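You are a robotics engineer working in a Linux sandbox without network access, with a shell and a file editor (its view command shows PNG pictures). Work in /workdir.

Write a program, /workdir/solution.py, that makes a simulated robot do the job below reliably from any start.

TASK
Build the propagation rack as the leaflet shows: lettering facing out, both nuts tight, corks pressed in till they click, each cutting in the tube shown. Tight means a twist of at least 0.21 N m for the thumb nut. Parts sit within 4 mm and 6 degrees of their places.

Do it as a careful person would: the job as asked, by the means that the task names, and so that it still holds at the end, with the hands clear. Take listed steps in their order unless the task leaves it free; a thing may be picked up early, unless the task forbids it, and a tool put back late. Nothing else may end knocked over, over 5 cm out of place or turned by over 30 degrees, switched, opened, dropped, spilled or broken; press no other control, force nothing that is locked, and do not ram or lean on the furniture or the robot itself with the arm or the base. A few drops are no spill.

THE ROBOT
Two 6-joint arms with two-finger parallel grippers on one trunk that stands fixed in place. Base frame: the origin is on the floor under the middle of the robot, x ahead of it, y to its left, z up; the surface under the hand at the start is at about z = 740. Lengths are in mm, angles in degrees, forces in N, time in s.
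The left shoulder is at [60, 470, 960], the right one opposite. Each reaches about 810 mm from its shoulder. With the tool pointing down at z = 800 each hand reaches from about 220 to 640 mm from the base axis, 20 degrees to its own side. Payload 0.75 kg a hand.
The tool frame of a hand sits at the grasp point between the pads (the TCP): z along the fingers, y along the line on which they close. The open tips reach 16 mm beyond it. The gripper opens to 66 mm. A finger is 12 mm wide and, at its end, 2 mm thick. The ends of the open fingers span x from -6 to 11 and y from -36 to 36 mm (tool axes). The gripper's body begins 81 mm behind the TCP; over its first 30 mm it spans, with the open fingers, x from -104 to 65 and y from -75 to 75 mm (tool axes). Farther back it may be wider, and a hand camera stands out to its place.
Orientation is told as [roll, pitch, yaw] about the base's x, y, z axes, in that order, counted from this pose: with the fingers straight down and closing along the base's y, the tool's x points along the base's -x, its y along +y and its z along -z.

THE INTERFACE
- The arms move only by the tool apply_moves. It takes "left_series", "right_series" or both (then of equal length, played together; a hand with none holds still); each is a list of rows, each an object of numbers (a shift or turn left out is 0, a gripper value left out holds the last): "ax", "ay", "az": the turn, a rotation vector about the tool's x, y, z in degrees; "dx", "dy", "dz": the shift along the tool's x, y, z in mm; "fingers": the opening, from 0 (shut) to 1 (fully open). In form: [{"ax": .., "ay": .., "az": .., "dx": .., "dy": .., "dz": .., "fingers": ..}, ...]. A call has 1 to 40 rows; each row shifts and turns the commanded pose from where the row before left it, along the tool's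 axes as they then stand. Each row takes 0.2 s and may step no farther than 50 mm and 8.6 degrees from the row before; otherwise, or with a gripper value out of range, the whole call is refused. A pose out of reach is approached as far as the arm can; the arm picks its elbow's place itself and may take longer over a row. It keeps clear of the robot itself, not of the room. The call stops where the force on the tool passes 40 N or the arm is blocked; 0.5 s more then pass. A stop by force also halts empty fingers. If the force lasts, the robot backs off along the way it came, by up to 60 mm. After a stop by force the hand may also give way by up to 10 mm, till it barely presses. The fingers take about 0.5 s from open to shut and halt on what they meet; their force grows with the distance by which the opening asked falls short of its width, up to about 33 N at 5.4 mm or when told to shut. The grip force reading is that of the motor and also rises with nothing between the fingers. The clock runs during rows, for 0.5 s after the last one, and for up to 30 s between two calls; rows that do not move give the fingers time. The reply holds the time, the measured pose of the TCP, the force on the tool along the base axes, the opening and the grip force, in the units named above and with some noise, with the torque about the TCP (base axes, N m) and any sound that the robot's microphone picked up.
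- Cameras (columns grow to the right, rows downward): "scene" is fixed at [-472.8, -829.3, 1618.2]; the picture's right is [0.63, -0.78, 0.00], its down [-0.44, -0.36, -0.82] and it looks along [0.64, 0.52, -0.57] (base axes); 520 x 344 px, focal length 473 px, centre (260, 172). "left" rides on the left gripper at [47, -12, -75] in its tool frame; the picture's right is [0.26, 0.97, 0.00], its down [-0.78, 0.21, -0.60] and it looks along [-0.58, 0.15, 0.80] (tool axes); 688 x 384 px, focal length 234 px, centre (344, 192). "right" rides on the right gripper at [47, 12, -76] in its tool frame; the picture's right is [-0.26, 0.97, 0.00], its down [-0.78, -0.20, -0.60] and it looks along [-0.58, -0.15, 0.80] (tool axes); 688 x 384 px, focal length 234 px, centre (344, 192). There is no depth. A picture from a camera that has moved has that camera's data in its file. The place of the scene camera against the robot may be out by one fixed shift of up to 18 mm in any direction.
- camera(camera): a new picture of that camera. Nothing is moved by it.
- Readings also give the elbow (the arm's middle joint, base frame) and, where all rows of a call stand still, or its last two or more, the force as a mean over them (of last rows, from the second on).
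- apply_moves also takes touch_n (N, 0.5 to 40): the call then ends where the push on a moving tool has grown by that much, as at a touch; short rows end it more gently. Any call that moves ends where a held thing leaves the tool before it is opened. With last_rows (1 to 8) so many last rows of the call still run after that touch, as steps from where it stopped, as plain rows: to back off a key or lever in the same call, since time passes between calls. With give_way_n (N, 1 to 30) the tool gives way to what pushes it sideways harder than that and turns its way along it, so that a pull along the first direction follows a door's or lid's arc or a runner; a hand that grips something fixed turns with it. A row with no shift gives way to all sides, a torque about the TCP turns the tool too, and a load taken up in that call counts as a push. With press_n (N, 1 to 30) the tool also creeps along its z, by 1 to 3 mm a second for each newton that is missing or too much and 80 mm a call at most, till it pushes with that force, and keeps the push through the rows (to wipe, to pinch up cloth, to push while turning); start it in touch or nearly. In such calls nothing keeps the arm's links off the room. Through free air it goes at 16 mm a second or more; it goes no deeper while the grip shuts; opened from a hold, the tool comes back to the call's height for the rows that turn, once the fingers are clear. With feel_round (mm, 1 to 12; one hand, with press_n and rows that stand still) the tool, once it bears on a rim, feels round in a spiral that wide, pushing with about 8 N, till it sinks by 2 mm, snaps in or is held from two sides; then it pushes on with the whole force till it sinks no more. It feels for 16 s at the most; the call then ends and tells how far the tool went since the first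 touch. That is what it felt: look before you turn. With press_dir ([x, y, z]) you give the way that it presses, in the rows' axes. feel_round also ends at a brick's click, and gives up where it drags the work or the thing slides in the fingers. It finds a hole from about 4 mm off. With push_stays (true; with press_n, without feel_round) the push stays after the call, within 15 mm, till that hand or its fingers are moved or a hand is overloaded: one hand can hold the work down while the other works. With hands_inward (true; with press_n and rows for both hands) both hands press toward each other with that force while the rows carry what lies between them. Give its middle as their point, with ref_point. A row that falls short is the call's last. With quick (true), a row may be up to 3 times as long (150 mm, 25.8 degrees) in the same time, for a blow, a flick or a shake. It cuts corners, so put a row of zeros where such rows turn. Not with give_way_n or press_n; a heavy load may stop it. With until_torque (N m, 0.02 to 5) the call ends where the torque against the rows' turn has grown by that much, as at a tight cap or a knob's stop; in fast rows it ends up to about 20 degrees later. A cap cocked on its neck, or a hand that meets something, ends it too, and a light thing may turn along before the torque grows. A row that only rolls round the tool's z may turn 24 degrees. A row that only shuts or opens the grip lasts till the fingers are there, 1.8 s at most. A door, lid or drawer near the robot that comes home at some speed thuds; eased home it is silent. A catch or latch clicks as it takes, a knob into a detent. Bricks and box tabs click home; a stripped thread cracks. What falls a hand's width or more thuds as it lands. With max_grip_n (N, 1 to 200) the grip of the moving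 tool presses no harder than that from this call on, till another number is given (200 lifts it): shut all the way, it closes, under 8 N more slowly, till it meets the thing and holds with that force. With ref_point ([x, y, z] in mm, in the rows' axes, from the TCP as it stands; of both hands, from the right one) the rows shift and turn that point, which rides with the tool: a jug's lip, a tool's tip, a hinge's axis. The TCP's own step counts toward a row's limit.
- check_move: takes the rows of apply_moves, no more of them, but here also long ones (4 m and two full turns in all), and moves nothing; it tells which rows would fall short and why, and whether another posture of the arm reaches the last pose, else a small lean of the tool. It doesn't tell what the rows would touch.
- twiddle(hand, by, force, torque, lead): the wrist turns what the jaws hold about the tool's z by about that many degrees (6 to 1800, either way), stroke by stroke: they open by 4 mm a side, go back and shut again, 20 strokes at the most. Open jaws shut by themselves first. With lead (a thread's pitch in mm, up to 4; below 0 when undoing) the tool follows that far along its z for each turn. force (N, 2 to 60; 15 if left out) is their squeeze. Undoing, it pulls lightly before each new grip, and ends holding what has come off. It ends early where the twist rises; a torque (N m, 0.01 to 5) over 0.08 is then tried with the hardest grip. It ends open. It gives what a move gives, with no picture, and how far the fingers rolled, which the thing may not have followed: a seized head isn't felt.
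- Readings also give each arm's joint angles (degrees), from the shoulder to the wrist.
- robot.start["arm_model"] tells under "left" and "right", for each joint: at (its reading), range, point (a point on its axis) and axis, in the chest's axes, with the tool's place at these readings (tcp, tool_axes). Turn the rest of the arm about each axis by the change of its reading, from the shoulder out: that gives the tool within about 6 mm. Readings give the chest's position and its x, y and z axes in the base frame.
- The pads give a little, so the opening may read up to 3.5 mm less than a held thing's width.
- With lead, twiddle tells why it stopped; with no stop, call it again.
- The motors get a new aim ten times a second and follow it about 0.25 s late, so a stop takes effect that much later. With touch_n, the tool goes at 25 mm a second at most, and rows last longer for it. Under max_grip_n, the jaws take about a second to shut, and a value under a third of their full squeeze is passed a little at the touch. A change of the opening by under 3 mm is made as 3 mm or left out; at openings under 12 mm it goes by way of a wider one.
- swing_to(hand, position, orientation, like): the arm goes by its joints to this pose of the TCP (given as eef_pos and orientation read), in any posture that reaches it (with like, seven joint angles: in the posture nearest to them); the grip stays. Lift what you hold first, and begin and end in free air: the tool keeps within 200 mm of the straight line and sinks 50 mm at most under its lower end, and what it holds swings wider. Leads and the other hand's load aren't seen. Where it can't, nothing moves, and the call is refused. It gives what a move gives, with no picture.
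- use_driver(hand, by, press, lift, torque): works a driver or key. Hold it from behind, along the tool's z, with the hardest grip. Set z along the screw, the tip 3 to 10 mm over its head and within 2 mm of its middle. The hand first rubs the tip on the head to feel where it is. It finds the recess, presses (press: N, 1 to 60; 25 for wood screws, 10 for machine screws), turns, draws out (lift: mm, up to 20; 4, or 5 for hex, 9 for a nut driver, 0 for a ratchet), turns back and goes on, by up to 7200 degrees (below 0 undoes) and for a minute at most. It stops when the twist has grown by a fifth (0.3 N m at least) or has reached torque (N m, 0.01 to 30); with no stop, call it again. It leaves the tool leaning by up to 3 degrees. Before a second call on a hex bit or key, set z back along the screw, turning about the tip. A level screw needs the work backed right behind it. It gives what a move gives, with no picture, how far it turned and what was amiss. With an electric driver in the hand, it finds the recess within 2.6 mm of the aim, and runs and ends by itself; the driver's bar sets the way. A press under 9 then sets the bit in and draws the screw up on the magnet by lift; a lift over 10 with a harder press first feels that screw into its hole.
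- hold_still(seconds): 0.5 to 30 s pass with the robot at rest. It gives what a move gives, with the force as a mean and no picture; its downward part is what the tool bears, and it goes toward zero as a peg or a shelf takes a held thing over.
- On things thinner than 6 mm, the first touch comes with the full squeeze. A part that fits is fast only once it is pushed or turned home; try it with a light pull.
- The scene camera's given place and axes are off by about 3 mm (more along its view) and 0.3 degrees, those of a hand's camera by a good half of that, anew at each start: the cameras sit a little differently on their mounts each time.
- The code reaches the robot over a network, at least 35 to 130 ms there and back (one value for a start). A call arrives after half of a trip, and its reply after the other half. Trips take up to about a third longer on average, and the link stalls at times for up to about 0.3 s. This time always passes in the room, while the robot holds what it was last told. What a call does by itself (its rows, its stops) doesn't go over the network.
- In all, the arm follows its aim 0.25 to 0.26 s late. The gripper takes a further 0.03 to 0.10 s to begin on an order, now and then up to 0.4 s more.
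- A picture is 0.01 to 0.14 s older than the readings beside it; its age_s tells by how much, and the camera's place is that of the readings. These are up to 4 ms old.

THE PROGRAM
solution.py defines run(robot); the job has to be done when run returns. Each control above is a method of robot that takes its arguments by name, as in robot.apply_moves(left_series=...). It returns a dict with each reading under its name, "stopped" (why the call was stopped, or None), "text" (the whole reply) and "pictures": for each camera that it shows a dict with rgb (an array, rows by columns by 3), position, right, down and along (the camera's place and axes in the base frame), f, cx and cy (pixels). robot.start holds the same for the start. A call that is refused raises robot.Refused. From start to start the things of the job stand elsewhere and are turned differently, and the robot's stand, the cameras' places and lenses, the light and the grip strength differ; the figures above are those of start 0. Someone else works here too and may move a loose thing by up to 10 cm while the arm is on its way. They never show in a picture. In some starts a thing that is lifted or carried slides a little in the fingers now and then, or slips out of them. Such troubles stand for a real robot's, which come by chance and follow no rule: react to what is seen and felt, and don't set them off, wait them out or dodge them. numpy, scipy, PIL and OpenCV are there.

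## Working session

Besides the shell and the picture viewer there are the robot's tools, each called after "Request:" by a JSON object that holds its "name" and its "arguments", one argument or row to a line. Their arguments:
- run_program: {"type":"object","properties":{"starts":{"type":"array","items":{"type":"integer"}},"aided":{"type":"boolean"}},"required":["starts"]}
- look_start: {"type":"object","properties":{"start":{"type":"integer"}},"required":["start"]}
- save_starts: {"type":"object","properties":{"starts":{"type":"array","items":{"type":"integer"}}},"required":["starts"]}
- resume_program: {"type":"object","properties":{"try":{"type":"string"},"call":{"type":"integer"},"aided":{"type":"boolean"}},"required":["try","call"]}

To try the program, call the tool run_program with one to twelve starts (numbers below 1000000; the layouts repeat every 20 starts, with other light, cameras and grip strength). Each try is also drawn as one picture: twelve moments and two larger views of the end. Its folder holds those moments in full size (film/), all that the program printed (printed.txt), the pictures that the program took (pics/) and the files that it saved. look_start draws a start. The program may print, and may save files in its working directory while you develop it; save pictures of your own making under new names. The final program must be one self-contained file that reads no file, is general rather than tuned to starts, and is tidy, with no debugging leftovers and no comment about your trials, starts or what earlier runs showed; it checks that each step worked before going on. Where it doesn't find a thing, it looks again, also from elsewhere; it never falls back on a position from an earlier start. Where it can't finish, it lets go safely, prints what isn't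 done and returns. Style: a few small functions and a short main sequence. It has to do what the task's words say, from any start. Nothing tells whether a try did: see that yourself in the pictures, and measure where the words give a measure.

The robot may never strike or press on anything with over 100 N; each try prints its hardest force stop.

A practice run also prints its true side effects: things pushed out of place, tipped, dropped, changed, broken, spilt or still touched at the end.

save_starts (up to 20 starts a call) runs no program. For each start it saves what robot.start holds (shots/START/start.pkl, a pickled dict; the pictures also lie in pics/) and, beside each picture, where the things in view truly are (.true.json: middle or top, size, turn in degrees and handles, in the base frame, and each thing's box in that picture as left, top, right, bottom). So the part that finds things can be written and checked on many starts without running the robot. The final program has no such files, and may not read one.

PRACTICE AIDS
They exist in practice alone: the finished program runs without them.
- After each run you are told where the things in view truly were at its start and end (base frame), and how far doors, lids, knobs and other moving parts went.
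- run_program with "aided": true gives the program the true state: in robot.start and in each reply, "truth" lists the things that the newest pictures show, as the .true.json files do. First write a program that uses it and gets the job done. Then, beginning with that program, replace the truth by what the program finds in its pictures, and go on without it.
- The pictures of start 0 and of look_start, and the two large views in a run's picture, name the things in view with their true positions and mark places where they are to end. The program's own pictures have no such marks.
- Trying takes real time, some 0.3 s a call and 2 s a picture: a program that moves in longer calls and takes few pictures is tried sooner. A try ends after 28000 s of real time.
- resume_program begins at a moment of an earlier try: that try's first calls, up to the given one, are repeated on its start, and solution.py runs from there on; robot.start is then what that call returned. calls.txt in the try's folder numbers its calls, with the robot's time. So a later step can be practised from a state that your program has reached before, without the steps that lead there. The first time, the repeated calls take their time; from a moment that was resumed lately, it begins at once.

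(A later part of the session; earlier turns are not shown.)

```bash
cd /workdir; cat src/00_head.py src/15_shapes.py src/45_world.py
```

```text
"""Builds the propagation rack with two arms and their hand cameras.

The arms are first calibrated from a round of pictures.  Every part has a small 3D model that is
fitted to the edges in the pictures: before it is picked, in the hand, and again where it ends.
Lengths are in mm, angles in degrees, and a pose is a 4x4 matrix in the robot's base frame.
"""
import itertools

import cv2
import numpy as np
from numpy.linalg import inv, norm
from scipy import ndimage
from scipy.optimize import linear_sum_assignment
from scipy.spatial import ConvexHull
from scipy.spatial.distance import cdist
from scipy.spatial.transform import Rotation

TABLE = 740.0
X, Y, Z = np.eye(3)
RANDOM = np.random.default_rng(0)


class Trouble(Exception):
    """A step did not work."""


class Hopeless(Exception):
    """There is no use in trying again."""


# ---------------------------------------------------------------- poses

def shift(x=0.0, y=0.0, z=0.0):
    pose = np.eye(4)
    pose[:3, 3] = x, y, z
    return pose


def spin(axis, angle):
    """Turns about axis 0, 1 or 2, one for each angle given."""
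    angle = np.radians(angle)
    pose = np.tile(np.eye(4), np.shape(angle) + (1, 1))
    i, j = (axis + 1) % 3, (axis + 2) % 3
    pose[..., i, i] = pose[..., j, j] = np.cos(angle)
    pose[..., j, i], pose[..., i, j] = np.sin(angle), -np.sin(angle)
    return pose


def nudge(step):
    """The pose made of a shift (step[:3]) and a rotation vector (step[3:])."""
    pose = shift(*step[:3])
    pose[:3, :3] = cv2.Rodrigues(np.radians(np.asarray(step[3:], float)))[0]
    return pose


def step_between(a, b):
    """The shift and rotation vector, in the axes of a, that lead from a to b."""
    change = inv(a) @ b
    return np.r_[change[:3, 3], Rotation.from_matrix(change[:3, :3]).as_rotvec(degrees=True)]


def adjoint(pose):
    """The matrix that turns a small step in this frame into the same motion as seen from outside it."""
    turn = pose[:3, :3]
    return np.block([[turn, np.radians(np.cross(pose[:3, 3], turn.T)).T], [0 * turn, turn]])


def put(pose, points):
    """Points given in a frame, as seen from outside it."""
    return np.asarray(points, float) @ np.swapaxes(pose[..., :3, :3], -1, -2) + (
        pose[:3, 3] if pose.ndim == 2 else pose[..., None, :3, 3])


def unit(vectors):
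    return vectors / np.maximum(norm(vectors, axis=-1, keepdims=True), 1e-9)


def frame(origin, z_axis, x_hint=X):
    """The pose at origin with this z axis and its x axis as near to x_hint as can be."""
    z = unit(np.asarray(z_axis, float))
    y = unit(np.cross(z, np.asarray(x_hint) + [1e-4, 2e-4, 3e-4]))
    pose = shift(*origin)
    pose[:3, :3] = np.c_[np.cross(y, z), y, z]
    return pose


def tilt(pose):
    """How far the z axis leans from straight up."""
    return np.degrees(np.arccos(np.clip(pose[..., 2, 2], -1, 1)))


def heading(vector):
    return np.degrees(np.arctan2(vector[..., 1], vector[..., 0]))


def pointing(at, yaw=0.0, lean=0.0, roll=0.0):
    """A tool pose: the fingers point down and lean by `lean` toward the heading `yaw`."""
    return shift(*at) @ spin(2, yaw) @ spin(1, 180 - lean) @ spin(0, roll)


# ---------------------------------------------------------------- models of the things

class Shape:
    """A rigid model: convex solids, and points along its edges to be looked for in pictures."""

    def __init__(self):
        self.solids, self.rods = [], []
        self.edges = np.zeros((0, 4, 3))    # point, step to the next one, normals of its faces (one at a hole)
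        self.tones = np.zeros(0, int)
        self.skin = np.zeros((0, 3))

    def edge(self, points, steps, normals, others, tone):
        self.edges = np.vstack([self.edges, np.stack(np.broadcast_arrays(points, steps, normals, others), 1)])
        self.tones = np.r_[self.tones, [tone] * len(points)]

    def line(self, start, end, normal, other, tone):
        count = int(np.sqrt(norm(end - start)) * 1.4 + 0.31)
        step = (end - start) / count
        self.edge(start + np.outer(np.arange(count) + 0.5, step), step, normal, other, tone)

    def block(self, xs, ys, zs, tone):
        self.solids.append(hull(corners(xs, ys, zs)))
        self.skin = np.vstack([self.skin, corners(*[np.linspace(*r, int((r[1] - r[0]) / 12) + 2) for r in (xs, ys, zs)])])
        limits, axes = np.array([xs, ys, zs], float), np.eye(3)
        for axis, a, b in itertools.product(range(3), (0, 1), (0, 1)):
            i, j = (axis + 1) % 3, (axis + 2) % 3
            ends = limits[i, a] * axes[i] + limits[j, b] * axes[j] + np.outer(limits[axis], axes[axis])
            self.line(*ends, (2 * a - 1) * axes[i], (2 * b - 1) * axes[j], tone)
        return self

    def circle(self, radius, z, x, y, face, side, tone):
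        count = int(radius * 0.8 + 10.13)
        out = ring(1, 0, count)
        self.edge(ring(radius, z, count, x, y), np.cross(Z, out) * radius * 2 * np.pi / count,
                  face * Z, out * side, tone)

    def rod(self, start, end, radius, tone):
        """The two sides of something round, which shift with the viewpoint."""
        self.rods.append((frame(start, np.subtract(end, start)), norm(np.subtract(end, start)), radius, tone))
        return self

    def drum(self, radius, zs, tone):
        self.solids.append(hull(np.vstack([ring(radius, z) for z in zs])))
        self.skin = np.vstack([self.skin] + [ring(radius, z, 8) for z in np.linspace(*zs, int((zs[1] - zs[0]) / 8) + 2)])
        self.rod(zs[0] * Z, zs[1] * Z, radius, tone)
        for z, face in zip(zs, (-1, 1)):
            self.circle(radius, z, 0, 0, face, 1, tone)
        return self

    def lump(self, points):
        """A solid without edges to look for."""
        self.solids.append(hull(points))
        self.skin = np.vstack([self.skin, points])
        return self

    def bores(self, radius, z, xs=(0,), y=0, face=1):
        for x in xs:
            self.circle(radius, z, x, y, face, 0, self.tones[0])
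        return self

    def recess(self, length, width, z, xs=(0,), y=0):
        for x in xs:
            rim = corners((x - length / 2, x + length / 2), (y - width / 2, y + width / 2), (z,))[[0, 2, 3, 1, 0]]
            for start, end in zip(rim, rim[1:]):
                self.line(start, end, Z, 0 * Z, self.tones[0])
        return self

    def balls(self):
        return np.c_[self.skin, np.zeros(len(self.skin))]

    def outline(self, eye):
        """The edges that face the eye: points, steps, the way out (0 if there is none), tones."""
        points, steps, first, second = np.swapaxes(self.edges, 0, 1)
        sight = unit(eye - points)
        facing = np.stack([(first * sight).sum(1), (second * sight).sum(1)])
        shown = facing.max(0) > 0.08
        out = np.where(second.any(1)[:, None], (first + second) * (facing.min(0) < 0)[:, None], np.cross(Z, steps))
        parts = [(points[shown], steps[shown], out[shown], self.tones[shown])]
        for pose, length, radius, tone in self.rods:
            count, aside = int(np.sqrt(length) * 1.4 + 0.31), put(inv(pose), eye)[:2]
            for side in (-1, 1) if norm(aside) > 1.2 * radius else ():
                out = (pose @ spin(2, heading(aside) + side * np.degrees(np.arccos(radius / norm(aside)))))[:3, 0]
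                step = np.tile(pose[:3, 2] * length / count, (count, 1))
                parts.append((pose[:3, 3] + radius * out + step.cumsum(0) - step / 2, step,
                              np.tile(out, (count, 1)), np.full(count, tone)))
        return [np.concatenate(column) for column in zip(*parts)]


GREY, PINE, WALNUT, BRASS, CORK, STEM, BLACK, GLASS, SHADE, GREEN, PINK, WHITE, PURPLE = range(13)
SOCKETS, STUDS, SLOTS = (-90, -30, 30, 90), (-145, 145), (-84, -28, 28, 84)

# The base's origin is in its top face, with x along it and y toward its back; the trays stand alike.
BASE = (Shape().block((-170, 170), (-50, 50), (-25.5, 0), GREY).bores(13.2, 0, SOCKETS, 12)
        .recess(16.7, 28.6, 0, STUDS, 12).recess(81.4, 6, 0, y=-36))
RAIL = Shape().block((-164.8, 164.8), (-21.9, 21.9), (0.9, 11.9), WALNUT).bores(13.6, 12, SOCKETS).bores(3.85, 12, STUDS)
PLATE = Shape().block((-39.7, 39.7), (-2.4, 2.4), (0, 42), BLACK)
UPRIGHT = (Shape().block((-7.9, 7.9), (-21.7, 21.7), (0, 60), WALNUT).block((-7.8, 7.8), (-13.7, 13.7), (-15, 0), WALNUT)
           .drum(2.85, (60, 81.8), BRASS))
NUT = Shape().drum(14.8, (7, 16), BRASS).drum(7.5, (0, 7), BRASS).bores(2.9, 16).bores(2.9, 0, face=-1)
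STOPPER = Shape().drum(14.9, (0.3, 12), CORK).drum(9.2, (-10, 0.3), CORK).bores(7.3, 12).bores(4, -10, face=-1)
TUBE = Shape().drum(12.4, (0, 110), GLASS)
CUTTING = (Shape().drum(3.2, (2, 167), STEM).drum(3.7, (134, 141), BRASS)
           .rod((0, 5, 141.5), (0, 18, 149.5), 1.6, STEM).rod((0, 18, 149.5), (0, 30, 159.5), 1.5, STEM)
           .lump(np.vstack([corners((-2, 2), (3, 6), (140,)), corners((-2, 2), (28, 32), (160,)), [(0, 16, 152)]]))
           .lump(np.array([(0, 28, 158), (-15, 34, 169), (15, 34, 169), (-22, 45, 179), (22, 45, 179), (0, 48, 186),
                           (-14, 62, 189), (14, 62, 189), (0, 52, 178), (0, 76, 196)])))
STALK = np.linspace((0, 9, 143.3), (0, 28, 157.3), 6)     # of the leaf, which stands off toward y
LEAF = np.array([(0, 36, 172), (-9, 42, 180), (9, 42, 180), (0, 48, 184), (-8, 55, 189), (8, 55, 189), (0, 62, 191)])
PARTS_TRAY = (Shape().block((-110, 110), (-110, 110), (0, 8.7), PINE).block((-100, 100), (55, 105), (8.7, 24.7), PINE)
              .block((-50, 50), (-90, -70), (8.7, 21.7), PINE))
PLANT_TRAY = (Shape().block((-115, 115), (-100, 100), (0, 8.3), PINE).block((-110, 110), (-80, -40), (8.3, 43.3), PINE)
              .block((-110, 110), (8, 32), (8.3, 63.3), PINE).bores(13.5, 43.3, SLOTS, -60).bores(4.5, 63.3, SLOTS, 20))
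LEAFLET = Shape().lump(corners((-225, 225), (0, 330), (-4, 1)))     # x along its foot, z out of its face
PLATFORM = Shape().lump(corners((-260, 186), (-620, 620), (600, 838)))
FAR_SIDE = Shape().lump(corners((660, 1100), (-900, 900), (600, 840)))     # of the table, where other things may lie
# ---------------------------------------------------------------- moving clear of things

class World:
    """The arms and all that is known of the things on the table."""

    def __init__(self, robot):
        self.robot = robot
        self.arms = left, right = Arm(robot, "left"), Arm(robot, "right")
        left.other, right.other = right, left
        self.things, self.rack = [Thing("platform", PLATFORM, shift())], []     # the rack: the base and all that is on it

    def add(self, name, shape, pose=None):
        self.things.append(Thing(name, shape, pose))
        return self.things[-1]

    def of(self, shape):
        return [thing for thing in self.things if thing.shape is shape]

    def clicks(self):
        return sum(arm.clicks for arm in self.arms)

    def but(self, *left_out):
        """The things whose places are known, but for these."""
        return [thing for thing in self.things if thing not in left_out and thing.pose is not None]


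def gaps(spheres, things):
    """The least gap from each set of spheres to the table and to those of the things that no hand holds."""
    centres, radii = spheres[..., :3].reshape(-1, 3), spheres[..., 3].ravel()
    gap = np.minimum(centres[:, 2] - TABLE - radii, 30)
    for thing in things:
        if not thing.arm:
            skin, local = thing.shape.skin, put(inv(thing.pose), centres)
            near = np.maximum(skin.min(0) - local, local - skin.max(0)).max(1) - radii < gap
            gap[near] = np.minimum(gap[near], distances(thing.shape.solids, local[near]).min(1) - radii[near])
    return gap.reshape(spheres.shape[:-1]).min(-1)


def room_for(arm, q, things):
    """How much room the arm and its load have in these postures; the other arm is given a wider berth."""
    body = arm.body(q)
    return np.minimum(gaps(body, things), ball_gaps(body, arm.other.body(arm.other.q)))


def strain(q):
    """Grows where an arm is stretched out or near a joint's end; infinite where it cannot go."""
    near = np.minimum(q - JOINT_LOW, JOINT_HIGH - q) / [10, 8, 14, 15, 14, 15]
    return np.nan_to_num(np.exp(-near).sum(-1) + np.abs(q[..., 3]) / 300, nan=np.inf)


def route(arm, goal, things):
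    """Postures that lead to the goal with room to spare; none if there is no way."""
    ends = np.array([arm.q, goal])
    tools, end_room = arm.tool(ends), room_for(arm, ends, things)

    def clear(a, b):
        path = np.linspace(a, b, int(abs(b - a) @ [.7, .7, .5, .25, .25, .15]) + 3)
        poses = arm.tool(path)
        if arm.held and arm.held.shape is TUBE and tilt(poses @ arm.held.grip).max() > 25:
            return False
        away = cdist(poses[:, :3, 3], tools[:, :3, 3])
        return (room_for(arm, path, things) > np.minimum((end_room - 1 + growth * away).min(1), margin)).all()

    def legs(a, b):
        """The postures that lead from a to b, if they are clear; a tube is set upright half way."""
        stops = [a, b]
        if arm.held and arm.held.shape is TUBE and abs(b - a).max() > 25:
            stops.insert(1, arm.solve(squared(arm.tool((a + b) / 2) @ arm.held.grip, TUBE) @ inv(arm.held.grip)))
        return stops if np.isfinite(stops).all() and all(map(clear, stops, stops[1:])) else []

    def near(end):
        ways = RANDOM.normal([-20, 0, 100], [50, 50, 70], (30, 3)) * RANDOM.uniform(0.3, 1.3, (30, 1))
        vias = arm.solve(np.array([shift(*way) @ tools[end] @ shift(z=-RANDOM.uniform(0, 60)) for way in ways]))
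        return [ends[end]] + [via for via in vias[np.isfinite(vias[:, 0])][:14] if clear(ends[end], via)]

    for margin, growth in ((24, .2), (14, .08), (6, 0), (6, 0)) if end_room[1] > 0 else ():
        if way := legs(*ends):
            return way[1:]
        paths = [np.array([ends[0], a, b, goal]) for a, b in itertools.product(near(0), near(1))]
        for path in sorted(paths, key=lambda path: norm(np.diff(path, axis=0), axis=1).sum())[:90]:
            if way := legs(path[1], path[2]):
                return [q for before, q in zip([ends[0], *way], [*way, goal]) if (q != before).any()]
    return []


def go(world, arm, tool, may_ask=True):
    """Moves an arm round all things; it may ask the other arm to make room."""
    goal = arm.reach(tool)
    if abs(goal - arm.q).max() > 1.5:
        way = route(arm, goal, world.but())
        if not way and not arm.other.held and may_ask:
            park(world, arm.other, False)
            way = route(arm, goal, world.but())
        if not way:
            raise Trouble("the %s arm finds no clear way" % arm.side)
        arm.travel(*way, pace=0.6 if arm.held else 0.9)


def park(world, arm, may_ask=True):
    go(world, arm, pointing((280, np.sign(arm.shoulder[1, 3]) * 430, 1070)), may_ask)


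def view(world, arm, points, eyes=(), avoid=None, distance=185, flattest=100):
    """Takes a picture of these points, if it can, from another direction than from these eyes."""
    middle, count = points.mean(0), 4000
    tools = (shift(*middle) @ spin(2, RANDOM.uniform(0, 360, count)) @ spin(1, 180 - RANDOM.uniform(0, flattest, count))
             @ spin(2, RANDOM.uniform(0, 360, count)))
    far = RANDOM.choice([.9, 1, 1.1, 1.2, 1.35, 1.5, 1.8, 2.3], count) * distance
    tools[:, :3, 3] -= np.einsum("nij,nj->ni", tools[:, :3, :3], arm.mount[:3, 3] + np.outer(far, [-.33, 0, .94]))
    q, places = arm.solve(tools), (tools @ arm.mount)[:, :3, 3]
    cost = strain(q) + norm(np.nan_to_num(q - arm.q), axis=1) / 300 + far / distance
    for eye in eyes:
        cost += 2.5 * np.maximum(unit(places - middle) @ unit(eye - middle) - 0.3, 0) ** 2
    blockers = placed(hand_solids(arm.other.width), arm.other.tool()) + [
        solid for thing in world.but() if not thing.arm and thing.shape is not TUBE
        and distances(thing.shape.solids, put(inv(thing.pose), points)).min() > 1 for solid in placed(thing.shape.solids, thing.pose)]
    best = np.argsort(cost)[:min(250, np.isfinite(cost).sum())]
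    if len(best):
        room = room_for(arm, q[best], world.but() + [Thing("far side", FAR_SIDE, shift())])
        best = best[(room > 24) & (avoid is None or ball_gaps(arm.body(q[best]), avoid) > 15)]
    for i in sorted(best[:40], key=lambda i: cost[i] + 4 * hidden(blockers, places[i], points).mean())[:4]:
        way = route(arm, q[i], world.but())
        if way:
            arm.travel(*way, pace=0.9)
            return [Shot(arm)]
    return []
```

```bash
cd /workdir; cat src/60_plan.py src/70_handle.py
```

```text
# ---------------------------------------------------------------- choosing grips

BACK_OFF, LIFT, SLACK = 50, 50, 14     # before a grip and after it; how much wider than the thing the fingers open


class Grips:
    """The ways to hold a shape: the tool's pose in its frame, the width between the pads, and a cost."""

    def __init__(self, shape, turns, force):
        self.shape, self.turns, self.force = shape, spin(2, np.array(turns)), force
        self.poses, self.widths, self.costs = np.zeros((0, 4, 4)), np.zeros(0), np.zeros(0)

    def add(self, at, width, cost, depths, leans=range(-90, 91, 15), sides=(0, 180), lean_cost=0.5):
        """Grips on the point `at`: the pads close along y of that frame, the fingers lean from its -z."""
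        for side, lean, depth in itertools.product(sides, leans, depths):
            pose = at @ spin(2, side) @ spin(1, 180 - lean) @ shift(-2, 0, -depth)
            spheres = carried(pose, np.vstack([hand_balls(width + 4), hand_balls(width + SLACK)]))
            if (distances(self.shape.solids, spheres[:, :3]).min(1) > spheres[:, 3] - 0.5).all():
                self.poses, self.widths = np.concatenate([self.poses, [pose]]), np.r_[self.widths, width]
                self.costs = np.r_[self.costs, cost + lean_cost * (lean / 45) ** 2 + 0.12 * (depth - depths[0])]
        return self


ROUND, ALL_ROUND = range(0, 360, 15), range(-180, 180, 15)
GRIPS = {grips.shape: grips for grips in (
    Grips(PLATE, [0], 200).add(shift(0, 0, 32), 5, 0, [7]).add(shift(-27, 0, 31), 5, .5, [7]).add(shift(27, 0, 31), 5, .5, [7])
    .add(shift(-25, 0, 21) @ spin(0, 90), 42, 2, [11, 14], ALL_ROUND, lean_cost=0)
    .add(shift(25, 0, 21) @ spin(0, 90), 42, 2, [11, 14], ALL_ROUND, lean_cost=0),
    Grips(UPRIGHT, [0, 180], 200).add(shift(z=48), 44, 0, [6, 11], range(-120, 121, 15), [0])
    .add(shift(z=48), 16, .2, [6], sides=[90]).add(shift(z=14), 44, 1, [6, 11], ALL_ROUND, [0], 0)
    .add(shift(z=12), 16, 1, [6], ALL_ROUND, [90], 0),
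    Grips(RAIL, [0, 180], 200).add(shift(z=7), 44, 0, [11, 12.5, 14], range(-60, 61, 10), [0], 1),
    Grips(NUT, ROUND, 200).add(shift(z=11.5), 30, 0, [9, 11, 13], range(-90, 91, 10), [0], 2),
    Grips(STOPPER, ROUND, 20).add(shift(z=6), 30, 0, [9, 12], sides=[0], lean_cost=1)
    .add(shift(z=-5), 19, 2, [13], range(105, 256, 15), [0], 0),
    Grips(TUBE, ROUND, 20).add(shift(z=101), 25, 0, [9], sides=[0]).add(shift(z=55), 25, 1, [5], range(-120, 121, 15), [0], 0),
    Grips(CUTTING, [0], 8).add(shift(z=156), 6.4, 0, [8, 12, 14.5], range(-105, 106, 15), range(0, 360, 10), 0.3)
    .add(shift(z=105), 6.4, 1, [8, 12, 14.5], range(-135, 136, 15), ROUND, 0))}


def rate(arm, tools, widths, lift, things):
    """What it costs to come to these tool poses with open fingers, to shut them and to rise again."""
    ways = np.array([tools, shift(z=5) @ tools, tools @ shift(z=-18), tools @ shift(z=-BACK_OFF),
                     shift(z=lift / 2) @ tools, shift(z=lift) @ tools])
    q = arm.solve(ways)
    cost = strain(q).max(0) + (tilt(tools @ spin(0, 180)) / 90) ** 2 * 0.5
    for width in np.unique(widths):
        some = np.isfinite(cost) & (widths == width)
        for way, (least, weight) in enumerate([(-1, 1), (1, 4), (2, 3), (7, 2), (2, 2), (6, 2)]):
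            if some.any():
                gap = gaps(arm.body(q[way, some], min(width + SLACK * (way > 0), OPENING), load=False), things)
                cost[some] += np.where(gap > least, weight * ramp(gap, 1, -1) if least < 0 else weight / np.maximum(gap, 1), np.inf)
                some &= np.isfinite(cost)
    return cost


def rate_grips(world, arm, thing, pose, lift):
    """For each grip on a thing at this pose: its cost, and the pose turned as suits that grip best."""
    grips = GRIPS[thing.shape]
    poses = pose @ grips.turns
    tools = (poses[:, None] @ grips.poses).reshape(-1, 4, 4)
    cost = rate(arm, tools, np.tile(grips.widths, len(poses)), lift, world.but(thing)).reshape(len(poses), -1)
    return cost.min(0), poses[cost.argmin(0)]


RESTS = {NUT: [shift(z=0)], STOPPER: [shift(z=10.3)], RAIL: [shift()],
         UPRIGHT: [shift(z=8) @ spin(1, 90) @ shift(z=-30), shift(z=15)]}     # how a thing may be put down on the table


def stopovers(shape, in_air, count):
    """Random poses that both arms may reach, in the air or on the table."""
    poses = spin(2, RANDOM.uniform(0, 360, count))
    if not in_air:
        poses = poses @ RANDOM.choice(RESTS[shape], count) @ RANDOM.choice(GRIPS[shape].turns, count)
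        poses[:, :3, 3] += RANDOM.uniform([230, -200, TABLE], [460, 200, TABLE], (count, 3))
        return poses
    if shape is not TUBE:
        poses = poses @ spin(0, np.degrees(np.arccos(RANDOM.uniform(-1, 1, count)))) @ spin(2, RANDOM.uniform(0, 360, count))
    poses[:, :3, 3] = RANDOM.uniform([280, -90, 860], [430, 90, 1000], (count, 3))
    return poses @ shift(*-shape.skin.mean(0))


class Hold:
    """A way for an arm to hold a thing."""

    def __init__(self, arm, tool, width, cost):
        self.arm, self.tool, self.width, self.cost = arm, tool, width, cost      # the tool's pose in the thing's frame


def holds_at(world, thing, pose, lift):
    """The best Hold for each arm and grip, or None, on a thing at this pose."""
    grips, holds = GRIPS[thing.shape], []
    for arm in world.arms:
        costs, poses = rate_grips(world, arm, thing, pose, lift)
        holds += [Hold(arm, inv(pose) @ turned @ tool, width, cost + own / 2) if np.isfinite(cost) else None
                  for cost, turned, tool, width, own in zip(costs, poses, grips.poses, grips.widths, grips.costs)]
    return holds


def drawn(holds, count, turns):
    """Random picks of these holds, the cheaper ones more often, each turned at random about the thing's axis."""
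    chance = np.exp(-np.array([hold.cost for hold in holds]) / 2)
    return [Hold(hold.arm, turn @ hold.tool, hold.width, hold.cost)
            for hold, turn in zip(RANDOM.choice(holds, count, p=chance / chance.sum()), RANDOM.choice(turns, count))]


def crowding(bodies):
    """What it costs that two hands come so near in a handover; each body is given at its grip and drawn back."""
    gap = min(ball_gaps(bodies[0], bodies[1][0]).min(), ball_gaps(bodies[1], bodies[0][0]).min())
    return 25 / gap if gap > 9 else np.inf


def relay(world, thing, firsts, seconds, in_air):
    """The best stopover where the thing can change from one of the first holds to one of the second:
    its cost, the first hold, the thing's pose there and the second hold."""
    things, back = world.but(thing), np.array([shift(z=-z) for z in (0, 20, BACK_OFF)])
    pairs = list(zip(drawn(firsts, 700, [shift()]), drawn(seconds, 700, GRIPS[thing.shape].turns)))
    costs = np.array([first.cost + second.cost for first, second in pairs])
    if in_air:
        costs += [crowding([carried(hold.tool @ back, hand_balls(hold.width + SLACK)) for hold in pair]) for pair in pairs]
    best, count = (np.inf, None, None, None), 25000
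    if np.isinf(costs).all():
        return best
    picks, poses = RANDOM.choice(np.flatnonzero(np.isfinite(costs)), count), stopovers(thing.shape, in_air, count)
    tools = poses @ np.array([[hold.tool for hold in side] for side in zip(*pairs)])[:, picks]
    widths = np.array([[hold.width for hold in side] for side in zip(*pairs)])[:, picks]
    rough = costs[picks] + sum(strain(hold.arm.solve(tool)) for hold, tool in zip(pairs[0], tools))
    rough[put(tools, HAND_BALLS[:, :3])[..., 2].min((0, 2)) < TABLE + 22] = np.inf
    top = np.argsort(rough)[:min(500, np.isfinite(rough).sum())]
    if not len(top):
        return best
    room = [gaps(carried(shift(z=up) @ poses[top], thing.shape.balls()), things) for up in (10, 40)]
    cost = costs[picks[top]] + np.where((room[0] > (29 if in_air else 9)) & (room[1] > 20), 0, np.inf)
    for hold, tool, width in zip(pairs[0], tools, widths):
        cost += rate(hold.arm, tool[top], width[top], 0 if in_air else LIFT, things)
    for i, total in sorted(zip(top, cost), key=lambda way: way[1])[:60]:
        if total < best[0] and (not in_air or np.isfinite(crowding([
                hold.arm.body(hold.arm.solve(poses[i] @ hold.tool @ back), hold.width + SLACK, load=False) for hold in pairs[picks[i]]]))):
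            best = total, pairs[picks[i]][0], poses[i], pairs[picks[i]][1]
    return best


def best_relay(world, thing, firsts, seconds):
    ways = [(np.inf, None, None, None)]
    for giver, taker, in_air in itertools.product(world.arms, world.arms, (False, True)):
        sides = [[hold for hold in holds if hold and hold.arm is arm] for arm, holds in ((giver, firsts), (taker, seconds))]
        if all(sides) and (giver is not taker if in_air else thing.shape in RESTS):
            ways.append(relay(world, thing, *sides, in_air))
    return min(ways, key=lambda way: way[0])


def goal_for_hold(world, thing, goal, lift):
    """The goal, turned as suits the hand that holds the thing, and the cost of that."""
    poses = goal @ GRIPS[thing.shape].turns
    cost = rate(thing.arm, poses @ inv(thing.grip), np.full(len(poses), thing.width), lift, world.but(thing))
    return poses[cost.argmin()], cost.min()


def plan(world, thing, goal, lift):
    """How to get a thing to its goal: the first hold and, if it has to change, the stopover and second hold."""
    if thing.arm:
        firsts = [Hold(thing.arm, inv(thing.grip), thing.width, 0)]
        cost, first = goal_for_hold(world, thing, goal, lift)[1] / 4, firsts[0]
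    if not thing.arm or cost > 6:
        lasts = holds_at(world, thing, goal, lift)
    if not thing.arm:
        firsts = holds_at(world, thing, thing.pose, LIFT)
        cost, first = min(((a.cost + b.cost, a) for a, b in zip(firsts, lasts) if a and b),
                          key=lambda way: way[0], default=(np.inf, None))
    other = best_relay(world, thing, firsts, lasts) if cost > 6 else (np.inf,)
    if min(cost, other[0]) == np.inf and any(lasts):
        grips = GRIPS[thing.shape]
        other = best_relay(world, thing, firsts, [Hold(arm, *grip) for arm in world.arms if any(hold and hold.arm is arm.other for hold in lasts)
                                                  for grip in zip(grips.poses, grips.widths, grips.costs)])
        note("  two relays")
    note("  plan", thing.name, cost, other[0])
    if min(cost, other[0]) == np.inf:
        raise Trouble("no grip brings the %s to its place" % thing.name)
    return (first, None, None) if cost < other[0] + 1 else other[1:]


# ---------------------------------------------------------------- taking and putting

class Lost(Trouble):
    """A thing is not where it was thought to be."""

    def __init__(self, thing):
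        super().__init__("the %s is not where it was" % thing.name)
        self.thing = thing


def confirm(world, thing, shots):
    """Corrects a thing's pose from new pictures, of which the last one has to show it."""
    expected, tries = thing.pose, []
    plumb = [(squared(expected, thing.shape), 0.8)] if thing.shape in (NUT, STOPPER) and 2 < tilt(expected) < 20 else []
    for thing.pose, loose in plumb + [(expected, 0.8), (expected, 2.0)]:
        match = fit_together(world, shots[-1].arm, [([thing], *play_of(thing.shape, thing.pose, loose))], shots)[0]
        tries.append((min(match, evidence(world, thing, shots[-1:]) + 0.1), thing.pose))
        if tries[-1][0] > CLEARLY:
            break
    match, thing.pose = max(tries, key=lambda found: found[0])
    if match < 0:
        snap("lost_" + thing.name, shots, world.but(), thing.points().mean(0), 70)
        thing.pose = expected
        raise Lost(thing)


def holding(arm, width):
    return max(width - 5, 1.2) < arm.width < width + 3


def check_hold(thing):
    if not holding(thing.arm, thing.width):
        raise Lost(thing)


def take(world, thing, hold):
    """Takes a thing from where it rests, or from the other hand."""
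    arm, giver = hold.arm, thing.arm
    if not giver:
        park(world, arm.other)
    arm.open_to(OPENING)
    ready = thing.pose @ hold.tool @ shift(z=-BACK_OFF)
    shots = view(world, arm, thing.points(), [(ready @ arm.mount)[:3, 3]])
    arm.open_to(min(hold.width + SLACK, OPENING))
    go(world, arm, ready)
    shots.append(Shot(arm))
    confirm(world, thing, shots)
    tool = thing.pose @ hold.tool
    note("take", thing.name, arm.side, "lean", tilt(tool @ spin(0, 180)), "width", hold.width)
    snap("take_" + thing.name, shots, world.but(), put(tool, [0, 0, 10]), 45)
    Approach(arm, tool, tool[:3, 2]).through(32, 20, 10, 4, 0)
    arm.shut(GRIPS[thing.shape].force)
    miss = step_between(tool, arm.tool())
    note("  shut", miss, arm.width)
    if not holding(arm, hold.width):
        back_off(arm, hold.width)
        raise Lost(thing)
    if giver:
        let_go(thing)
    thing.arm, thing.width, thing.grip, arm.held = arm, hold.width, shift(-miss[0], 0, -miss[2]) @ inv(hold.tool), thing
    if giver:
        park(world, giver)
    else:
        arm.glide(shift(z=LIFT) @ arm.tool(), 5)
    check_hold(thing)


def back_off(arm, width):
    arm.open_to(width + SLACK)
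    arm.glide(arm.tool() @ shift(z=-BACK_OFF))


def let_go(thing, rest=None):
    arm, thing.rest = thing.arm, thing.pose if rest is None else rest
    thing.arm = arm.held = None
    back_off(arm, thing.width)


def see_in_hand(world, thing, shots, plays=()):
    """Measures how the thing sits between the fingers, along with these plays; gives their matches."""
    check_hold(thing)
    pads = thing.arm.tool() @ shift(2, 0, 8)
    plays = [*plays, ([thing], pads, [1.5, 1, 1.5, .7, 2, .7])]
    matches = fit_together(world, thing.arm, plays, shots)
    if matches[-1] < CLEARLY:
        slid = Fit(thing.shape, thing.pose, shots, [4, 1, 4, 1, 8, 1], world.but(thing), pads)
        note("  slid?", slid.step, slid.match)
        if slid.match - ENOUGH[thing.shape] > matches[-1] + 0.05:
            thing.pose = slid.pose
            matches = fit_together(world, thing.arm, plays, shots)
    return matches


def put_down(world, thing, pose):
    arm = thing.arm
    go(world, arm, shift(z=30) @ pose @ inv(thing.grip))
    see_in_hand(world, thing, [Shot(arm)])
    Approach(arm, pose @ inv(thing.grip), -Z).through(16, 8, 3, -2)
    note("  down", step_between(pose, thing.pose))
    let_go(thing)


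def lay_aside(world, thing):
    """Puts a thing down on a free spot of the table, the same way up as it is held."""
    poses = spin(2, RANDOM.uniform(0, 360, 600)) @ shift(*-thing.points().mean(0)) @ thing.pose
    poses[:, :3, 3] += RANDOM.uniform([220, -500, 0], [600, 500, 0], (600, 3))
    poses[:, 2, 3] += TABLE + 1 - put(poses[0], thing.shape.skin)[:, 2].min()
    cost = rate(thing.arm, poses @ inv(thing.grip), np.full(600, thing.width), LIFT, world.but(thing))
    room = gaps(carried(poses + shift(z=12) - shift(), thing.shape.balls()), world.but(thing))
    put_down(world, thing, poses[(cost + 99 * (room < 10)).argmin()])


def fetch(world, thing, goal, lift):
    """Gets the thing into a hand that can bring it to the goal."""
    for _ in range(4):
        first, stop, second = plan(world, thing, goal, lift)
        if not thing.arm:
            take(world, thing, first)
        if second is None:
            return
        if put(stop, thing.shape.skin)[:, 2].min() < TABLE + 5:
            put_down(world, thing, stop)
        else:
            go(world, thing.arm, stop @ first.tool)
            check_hold(thing)
            take(world, thing, second)
    raise Trouble("no grip brings the %s to its place" % thing.name)
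```

```bash
cd /workdir; cat src/80_build.py src/85_nuts.py src/86_corks.py src/90_main.py
```

```text
# ---------------------------------------------------------------- putting the parts in their places

ABOVE = 20     # a part is lined up this far above its hole


class Seat:
    """The place of a part: its hosts, its offset on the first of them, and how far above that it enters holes."""

    def __init__(self, part, base, hosts, offset, entries):
        self.part, self.base, self.hosts, self.offset, self.entries = part, base, hosts, offset, entries
        self.clicks = self.doubts = 0

    def goal(self):
        if self.part.shape is RAIL:
            a, b = [put(upright.pose, [0, 0, 60]) for upright in self.hosts]
            return frame((a + b) / 2, Z, b - a)
        return frame(put(self.hosts[0].pose, self.offset), Z, self.base.pose[:3, 0])

    def plays(self, rack, loose=1.0):
        """What may have moved since it was last seen: the rack as a whole, and a host on it."""
        rail = [part for part in rack if part.shape is RAIL]
        return [(rack, rack[0].pose, [1.5, 1.5, 1, .15, .15, .5])] + [
            ([host], host.pose, loose * np.array([.5, .5, .3, .4, .4, .5 * (host.shape is UPRIGHT) + .1]))
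            for host in rail + self.hosts if host is not rack[0]]

    def miss(self):
        """How the part's pose differs from the goal."""
        steps = [step_between(goal, self.part.pose) for goal in self.goal() @ GRIPS[self.part.shape].turns]
        return min(steps, key=lambda step: abs(step[5]))

    def filled(self):
        """Whether the part is in its place; a nut moves down its stud, and a cutting leans in its tube."""
        shifts, turns = {NUT: ((6, 6, 10), (10, 10, 180)), CUTTING: ((13, 13, 8), (9, 9, 25)), TUBE: ((4, 4, 4), (5, 5, 180)),
                         STOPPER: ((4, 4, 4), (8, 8, 180))}.get(self.part.shape, ((3.5, 3.5, 3.5), (5, 5, 5)))
        return self.part.pose is not None and (abs(self.miss()) < shifts + turns).all()


def see_on_rack(world, seat, arm, shots, fast=False):
    """Corrects the poses of the rack and of a part on it; a part that is fast to the rack need not show itself."""
    part, loose = seat.part, 0.3 if fast else 1
    own = ((part.pose @ shift(z=118), [.7, .7, 1, 2.5, 2.5, 3]) if part.shape is CUTTING
           else (part.pose, [.5 * loose, .5 * loose, .7, .5 * loose, .5 * loose, .5]))
    matches = fit_together(world, arm, seat.plays(world.rack, loose) + [([part], *own)], shots)
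    note("  on rack", part.name, seat.miss())
    if (max(matches) if fast else matches[-1]) < 0 or not seat.filled():
        snap("amiss_" + part.name, shots, world.but(), part.points().mean(0), 60)
        raise Lost(part)


def line_up(world, seat):
    """Holds the part over its place and measures both with both cameras; gives the goal."""
    part, arm, height = seat.part, seat.part.arm, seat.entries[0] + ABOVE
    goal = goal_for_hold(world, part, seat.goal(), height)[0]
    turn, tip = inv(seat.goal()) @ goal, part.shape.skin[:, 2].min()
    way = np.array([shift(z=up) @ goal @ inv(part.grip) for up in (height, height / 2, 0)])
    go(world, arm, way[0])
    shots = []
    for x in STUDS if part.shape is RAIL else [0]:
        points = put(goal, np.vstack([ring(10, tip + height + up, 6, x) for up in (-ABOVE, 5)]))
        shots += view(world, arm.other, points, [arm.camera(arm.q)[:3, 3]], np.vstack(arm.body(arm.reach(way), OPENING)))
    shots.append(Shot(arm))
    matches = see_in_hand(world, part, shots, seat.plays(world.rack))
    if max(matches[:-1]) < CLEARLY / 2 - 0.08 * seat.doubts:
        seat.doubts += 1
        raise Lost(world.rack[0])
    snap("up_" + part.name, shots, world.but(), points.mean(0), 40)
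    return seat.goal() @ turn


def grope(way, depth, patience):
    """Goes down to this distance from the goal with a light touch, feeling about where the part catches."""
    lowest, stalls = way.left(), 0
    while lowest > depth and stalls < (patience if lowest > 2.5 else 2):
        way.step(lowest - 4 - stalls / 2, 0.5 if stalls else 0.25, True, 0.2 * stalls)
        lowest, stalls = (way.left(), 0) if way.left() < lowest - 1.2 else (lowest, stalls + 1)
    note("  worked", way.left(), stalls)
    return way.left()


def insert(world, seat, goal):
    """Lowers the part into its holes; tells whether it got down."""
    part = seat.part
    tip, breadth = put(part.grip, [0, 0, part.shape.skin[:, 2].min()]), max(np.ptp(part.shape.skin[:, 0]) / 2, 15)
    way = Approach(part.arm, goal @ inv(part.grip), -Z, tip, breadth)
    for entry in seat.entries:
        way.through(*np.arange(way.left() - 12, entry + 26, -12), entry + 19, entry + 13, entry + 8, entry + 5, entry + 2.5)
        if part.shape is NUT:
            return start_thread(world, way, part)
        if grope(way, entry - 11 if entry > 30 else -1, 14) > entry - 4:
            return False
    return way.left() < 4.5


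def install(world, seat):
    """Fetches the part, puts it in its place and looks whether it stays there."""
    part, height = seat.part, seat.entries[0] + ABOVE
    fetch(world, part, seat.goal(), height)
    arm, seat.clicks = part.arm, world.clicks()
    goal = line_up(world, seat)
    if not insert(world, seat, goal):
        snap("stuck_" + part.name, [Shot(arm.other), Shot(arm)], world.but(), put(goal, [0, 0, seat.entries[0]]), 45)
        arm.glide(shift(z=height - (part.pose - goal)[2, 3]) @ arm.tool(), 5)
        raise Trouble("the %s does not go in" % part.name)
    world.rack.append(part)
    let_go(part, seat.goal() @ spin(2, heading(inv(seat.goal())[:3, :3] @ part.pose[:3, 0])))
    shots = [Shot(arm.other), Shot(arm)]
    see_on_rack(world, seat, arm, shots)
    snap("seated_" + part.name, shots, world.but(), put(part.pose, [0, 0, part.shape.skin[:, 2].min() + seat.entries[0]]), 45)
# ---------------------------------------------------------------- tightening a nut

PITCH, ARC_STEP, LEAST_BEND = 1.0, 4, 42     # a straighter elbow cannot hold its height well enough
TIGHT = 0.24     # N m of twist on top of what a freely running nut takes


def arcs(world, arm, nut, tool):
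    """The stretches of a clockwise way round the nut, begun at this tool pose, that the arm can follow."""
    axis = frame(nut.pose[:3, 3], Z)
    tools = axis @ spin(2, -np.arange(0, 720, ARC_STEP)) @ inv(axis) @ tool
    q = arm.solve(tools, -4) + 0 * arm.solve(shift(z=ABOVE) @ tools)
    good = (q[:, 2] > LEAST_BEND) & (abs(np.diff(q[:, 5], prepend=q[0, 5])) < 30)
    if good.any():
        good[good] = gaps(arm.body(q[good], 44, load=False), world.but(nut)) > 2
    return [tools[stretch] for stretch in ndimage.find_objects(ndimage.label(good)[0])]


def best_arc(world, arms, nut):
    """The arm and its longest stroke for which the hand leans least."""
    head, found = frame(put(nut.pose, [0, 0, 11.5]), Z), []
    for lean in (0, 12, -12, 20, -20, 28, -28, 36, -36):
        found += [(arm, tools) for arm in arms for tools in arcs(world, arm, nut, head @ spin(1, 180 - lean) @ shift(-1, 0, -11))]
        best = max(found, key=lambda way: len(way[1]) - 3 * np.nanmean(strain(way[0].solve(way[1]))), default=None)
        if best and len(best[1]) * ARC_STEP > 110 - abs(lean):
            return best
    raise Trouble("there is no room to turn the nut")


def turn_along(way, tools, start, end):
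    """Follows a part of the arc, bearing down so that the loose upright stays in its socket; gives the twist."""
    arm, down = way.arm, shift(z=-4 - tilt(tools[0] @ spin(0, 180)) / 4)
    stops = np.linspace(start, end, int(np.ceil((end - start) / 1.5)) + 1).round().astype(int)[1:]
    path = [way.aim_for(down @ tools[i], down @ tools[max(i - 5, 0)]) for i in stops]
    reply = arm.move(arm.rows_along(path) + [{}])
    twist = np.dot(reply[arm.side + "_torque"], arm.read_pose[:3, 2]) / arm.tool()[2, 2]
    note("    turn", end, twist, arm.width, arm.tool()[:3, 3] - tools[end][:3, 3])
    return twist


def start_thread(world, way, nut):
    """Sets the nut on the tip of its stud and gives it a first turn; tells whether it sits there."""
    if not -2.5 < grope(way, 0.3, 4) < 2.5:
        return False
    for tools in arcs(world, nut.arm, nut, way.goal)[:1]:
        if np.allclose(tools[0], way.goal):
            turn_along(way, tools, 0, min(len(tools) - 1, 40))
    return True


def stroke(way, tools, twists, free):
    """Turns the nut along the arc, the more gently the more it resists; tells whether it is tight."""
    at = 0
    while at < len(tools) - 1 and way.arm.width > 27.3:
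        rises = np.array(twists[-5:] or [0]) - np.median(twists[:12] or [0])
        if rises[-2:].mean() > TIGHT or rises.min() > TIGHT - 0.07:
            return True
        count = 20 if free else 1 if rises[-1] > 0.09 else 4
        start, at = at, min(at + count, len(tools) - 1)
        twists.append(turn_along(way, tools, start, at))
    return False


def tighten(world, seat):
    nut, twists = seat.part, []
    arm = best_arc(world, world.arms, nut)[0]
    park(world, arm.other)
    arm.open_to(30 + SLACK)
    for _ in range(50):
        tools, expected = best_arc(world, [arm], nut)[1], nut.pose[:3, 3]
        go(world, arm, shift(z=ABOVE) @ tools[0])
        see_on_rack(world, seat, arm, [Shot(arm)], True)
        tools, height = shift(*nut.pose[:3, 3] - expected) @ tools, put(inv(seat.hosts[0].pose), nut.pose[:3, 3])[2] - 72
        way = Approach(arm, tools[0], -Z, (0, 0, 11))
        way.through(12, 6, 2, 0)
        arm.shut(200)
        note("stroke", len(tools) * ARC_STEP, "lean", tilt(tools[0] @ spin(0, 180)), "height", height, arm.width)
        if not 26 < arm.width < 32:
            back_off(arm, 30)
            raise Lost(nut)
        tight = stroke(way, tools, twists, height > 3.2 * PITCH)
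        arm.open_to(30 + SLACK)
        arm.glide(shift(z=ABOVE) @ arm.tool())
        nut.pose = shift(z=-PITCH * len(tools) * ARC_STEP / 360 * (height > 0)) @ nut.pose
        if tight:
            return
    raise Trouble("the nut does not get tight")
# ---------------------------------------------------------------- pressing a cork home

TIPS_APART = 19


def press_home(world, seat):
    """Presses on the cork's head with both fingertips till it clicks."""
    cork = seat.part
    tips = np.array([spin(2, yaw) @ spin(1, 180 - lean) @ shift(-6 if lean else -2, 0, -17)
                     for yaw in ROUND for lean in (0, 10, 20, 30, 40)])
    tools = shift(*put(cork.pose, [0, 0, 12])) @ tips
    costs = [rate(arm, tools, np.full(len(tips), TIPS_APART - SLACK), ABOVE, world.but(cork)) + tilt(tips @ spin(0, 180)) / 15
             for arm in world.arms]
    side, best = np.unravel_index(np.argmin(costs), np.shape(costs))
    arm = world.arms[side]
    go(world, arm, shift(z=30) @ tools[best])
    arm.open_to(OPENING)
    see_on_rack(world, seat, arm, [Shot(arm)])
    arm.open_to(TIPS_APART)
    tool = shift(*put(cork.pose, [0, 0, 12])) @ tips[best]
    way = Approach(arm, tool, -Z, (2, 0, 17))
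    way.through(18, 11, 6, 3, 0)
    way.push(35, lambda: world.clicks() > seat.clicks)
    arm.glide(shift(z=30) @ tool)
    if world.clicks() == seat.clicks:
        raise Trouble("the cork does not click")
# ---------------------------------------------------------------- the job

PARTS = [("base", BASE, 1), ("parts tray", PARTS_TRAY, 1), ("plant tray", PLANT_TRAY, 1), ("name plate", PLATE, 1),
         ("upright", UPRIGHT, 2), ("rail", RAIL, 1), ("thumb nut", NUT, 2), ("tube", TUBE, 4), ("cork", STOPPER, 4),
         *[(name, CUTTING, 1) for name in LEAVES]]


def survey(world):
    """Calibrates the arms and finds every thing."""
    shots = look_round(world)
    world.add("leaflet", LEAFLET, leaflet_pose(calibrate(world.arms, shots)))
    for name, shape, count in PARTS:
        for _ in range(count):
            world.add(name, shape)
    world.rack = world.of(BASE)
    found = find_missing(world, shots)
    level(world, shots)
    find_all(world, found)
    note("FOUND", "".join("\n   %s %s %.0f %.2f" % (t.name, t.points().mean(0).round(), tilt(t.pose), t.margin) for t in world.things[2:]))


def steps_of_leaflet(world):
    """All seats, in the leaflet's order.  Within a step, the arm that brings the parts begins at its far end."""
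    base, plate, rail = world.of(BASE) + world.of(PLATE) + world.of(RAIL)
    way = -1 if base.pose[1, 0] > 0 else 1      # through the base's holes from the robot's left to its right
    uprights, nuts, tubes, corks = [sorted(world.of(shape), key=lambda part: -part.pose[1, 3]) for shape in (UPRIGHT, NUT, TUBE, STOPPER)]
    return ([Seat(plate, base, [base], (0, -36, -16), [16])]
            + [Seat(upright, base, [base], (x, 12, 0), [15]) for upright, x in zip(uprights, STUDS[::way])][::-1]
            + [Seat(rail, base, uprights, None, [22])]
            + [Seat(nut, base, [upright], (0, 0, 78), [4]) for nut, upright in zip(nuts, uprights)]
            + [Seat(tube, base, [base], (x, 12, -15), [87, 15]) for tube, x in zip(tubes, SOCKETS[::way])]
            + [Seat(cork, base, [tube], (0, 0, 111), [10.3]) for cork, tube in zip(corks, tubes)][::-1]
            + [Seat(cutting, base, [cork], (0, 0, -106), [118, 7]) for cutting, cork in zip(world.of(CUTTING)[::way], corks)])


def next_seat(world, to_do):
    """Within a step the order is free: a part that is hard to get at waits till the others have made room."""
    step, costs = [seat for seat in to_do if seat.part.shape is to_do[0].part.shape], []
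    for seat in step:
        costs.append(min([hold.cost for hold in holds_at(world, seat.part, seat.part.pose, LIFT) if hold], default=np.inf))
        if costs[-1] < 4:
            break
    return step[np.argmin(costs)]


def get_clear(world):
    """After trouble: notes what has fallen from a hand, and draws both hands back from whatever they are near."""
    fallen = []
    for arm in world.arms:
        thing = arm.held
        if thing and not holding(arm, thing.width):
            thing.rest, thing.arm, arm.held = shift(z=TABLE - thing.points()[:, 2].min()) @ thing.pose, None, None
            fallen.append(thing)
        if room_for(arm, arm.q, world.but(*fallen)) < (15 if arm.held else 4):
            if not arm.held:
                arm.open_to(arm.width + SLACK / 2)
            arm.glide((shift(z=30) @ arm.tool() if arm.held else arm.tool() @ shift(z=-30)), 4)
    return fallen


def recover(world, seat, trouble):
    """Finds again what was moved or dropped."""
    lost = get_clear(world)
    if isinstance(trouble, Lost) and not trouble.thing.arm:
        lost.append(trouble.thing)
    for thing in set(lost):
        if thing.pose is not None:
            look_closer(world, thing)
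    find_all(world, [])
    if seat.part in world.rack and not seat.filled():
        world.rack.remove(seat.part)


def build(world, seat):
    """Does one step, and tries again after trouble."""
    trouble = None
    for _ in range(12):
        try:
            if trouble:
                recover(world, seat, trouble)
            if seat.part not in world.rack:
                install(world, seat)
            if seat.part.shape is NUT:
                tighten(world, seat)
            if seat.part.shape is STOPPER and world.clicks() == seat.clicks:
                press_home(world, seat)
            return
        except (Trouble, world.robot.Refused) as error:
            trouble = error
            note("TROUBLE", seat.part.name, trouble)
    raise trouble


def clear_hands(world):
    """Lays down what a hand still holds and parks both arms."""
    get_clear(world)
    for arm in world.arms:
        if arm.held:
            lay_aside(world, arm.held)
    for arm in world.arms:
        park(world, arm)


def run(robot):
    world, to_do = World(robot), None
    try:
        survey(world)
        to_do = steps_of_leaflet(world)
        while to_do:
            seat = next_seat(world, to_do)
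            note("STEP", seat.part.name, keep(world, to_do))
            build(world, seat)
            to_do.remove(seat)
    except Exception as trouble:
        note(traceback.format_exc())
        print("Stopped, as %s. Not done: %s." % (trouble, ", ".join(seat.part.name for seat in to_do) if to_do else "all steps"))
    try:
        clear_hands(world)
    except Exception as trouble:
        note(traceback.format_exc())
        print("The hands are not clear: %s." % trouble)
```

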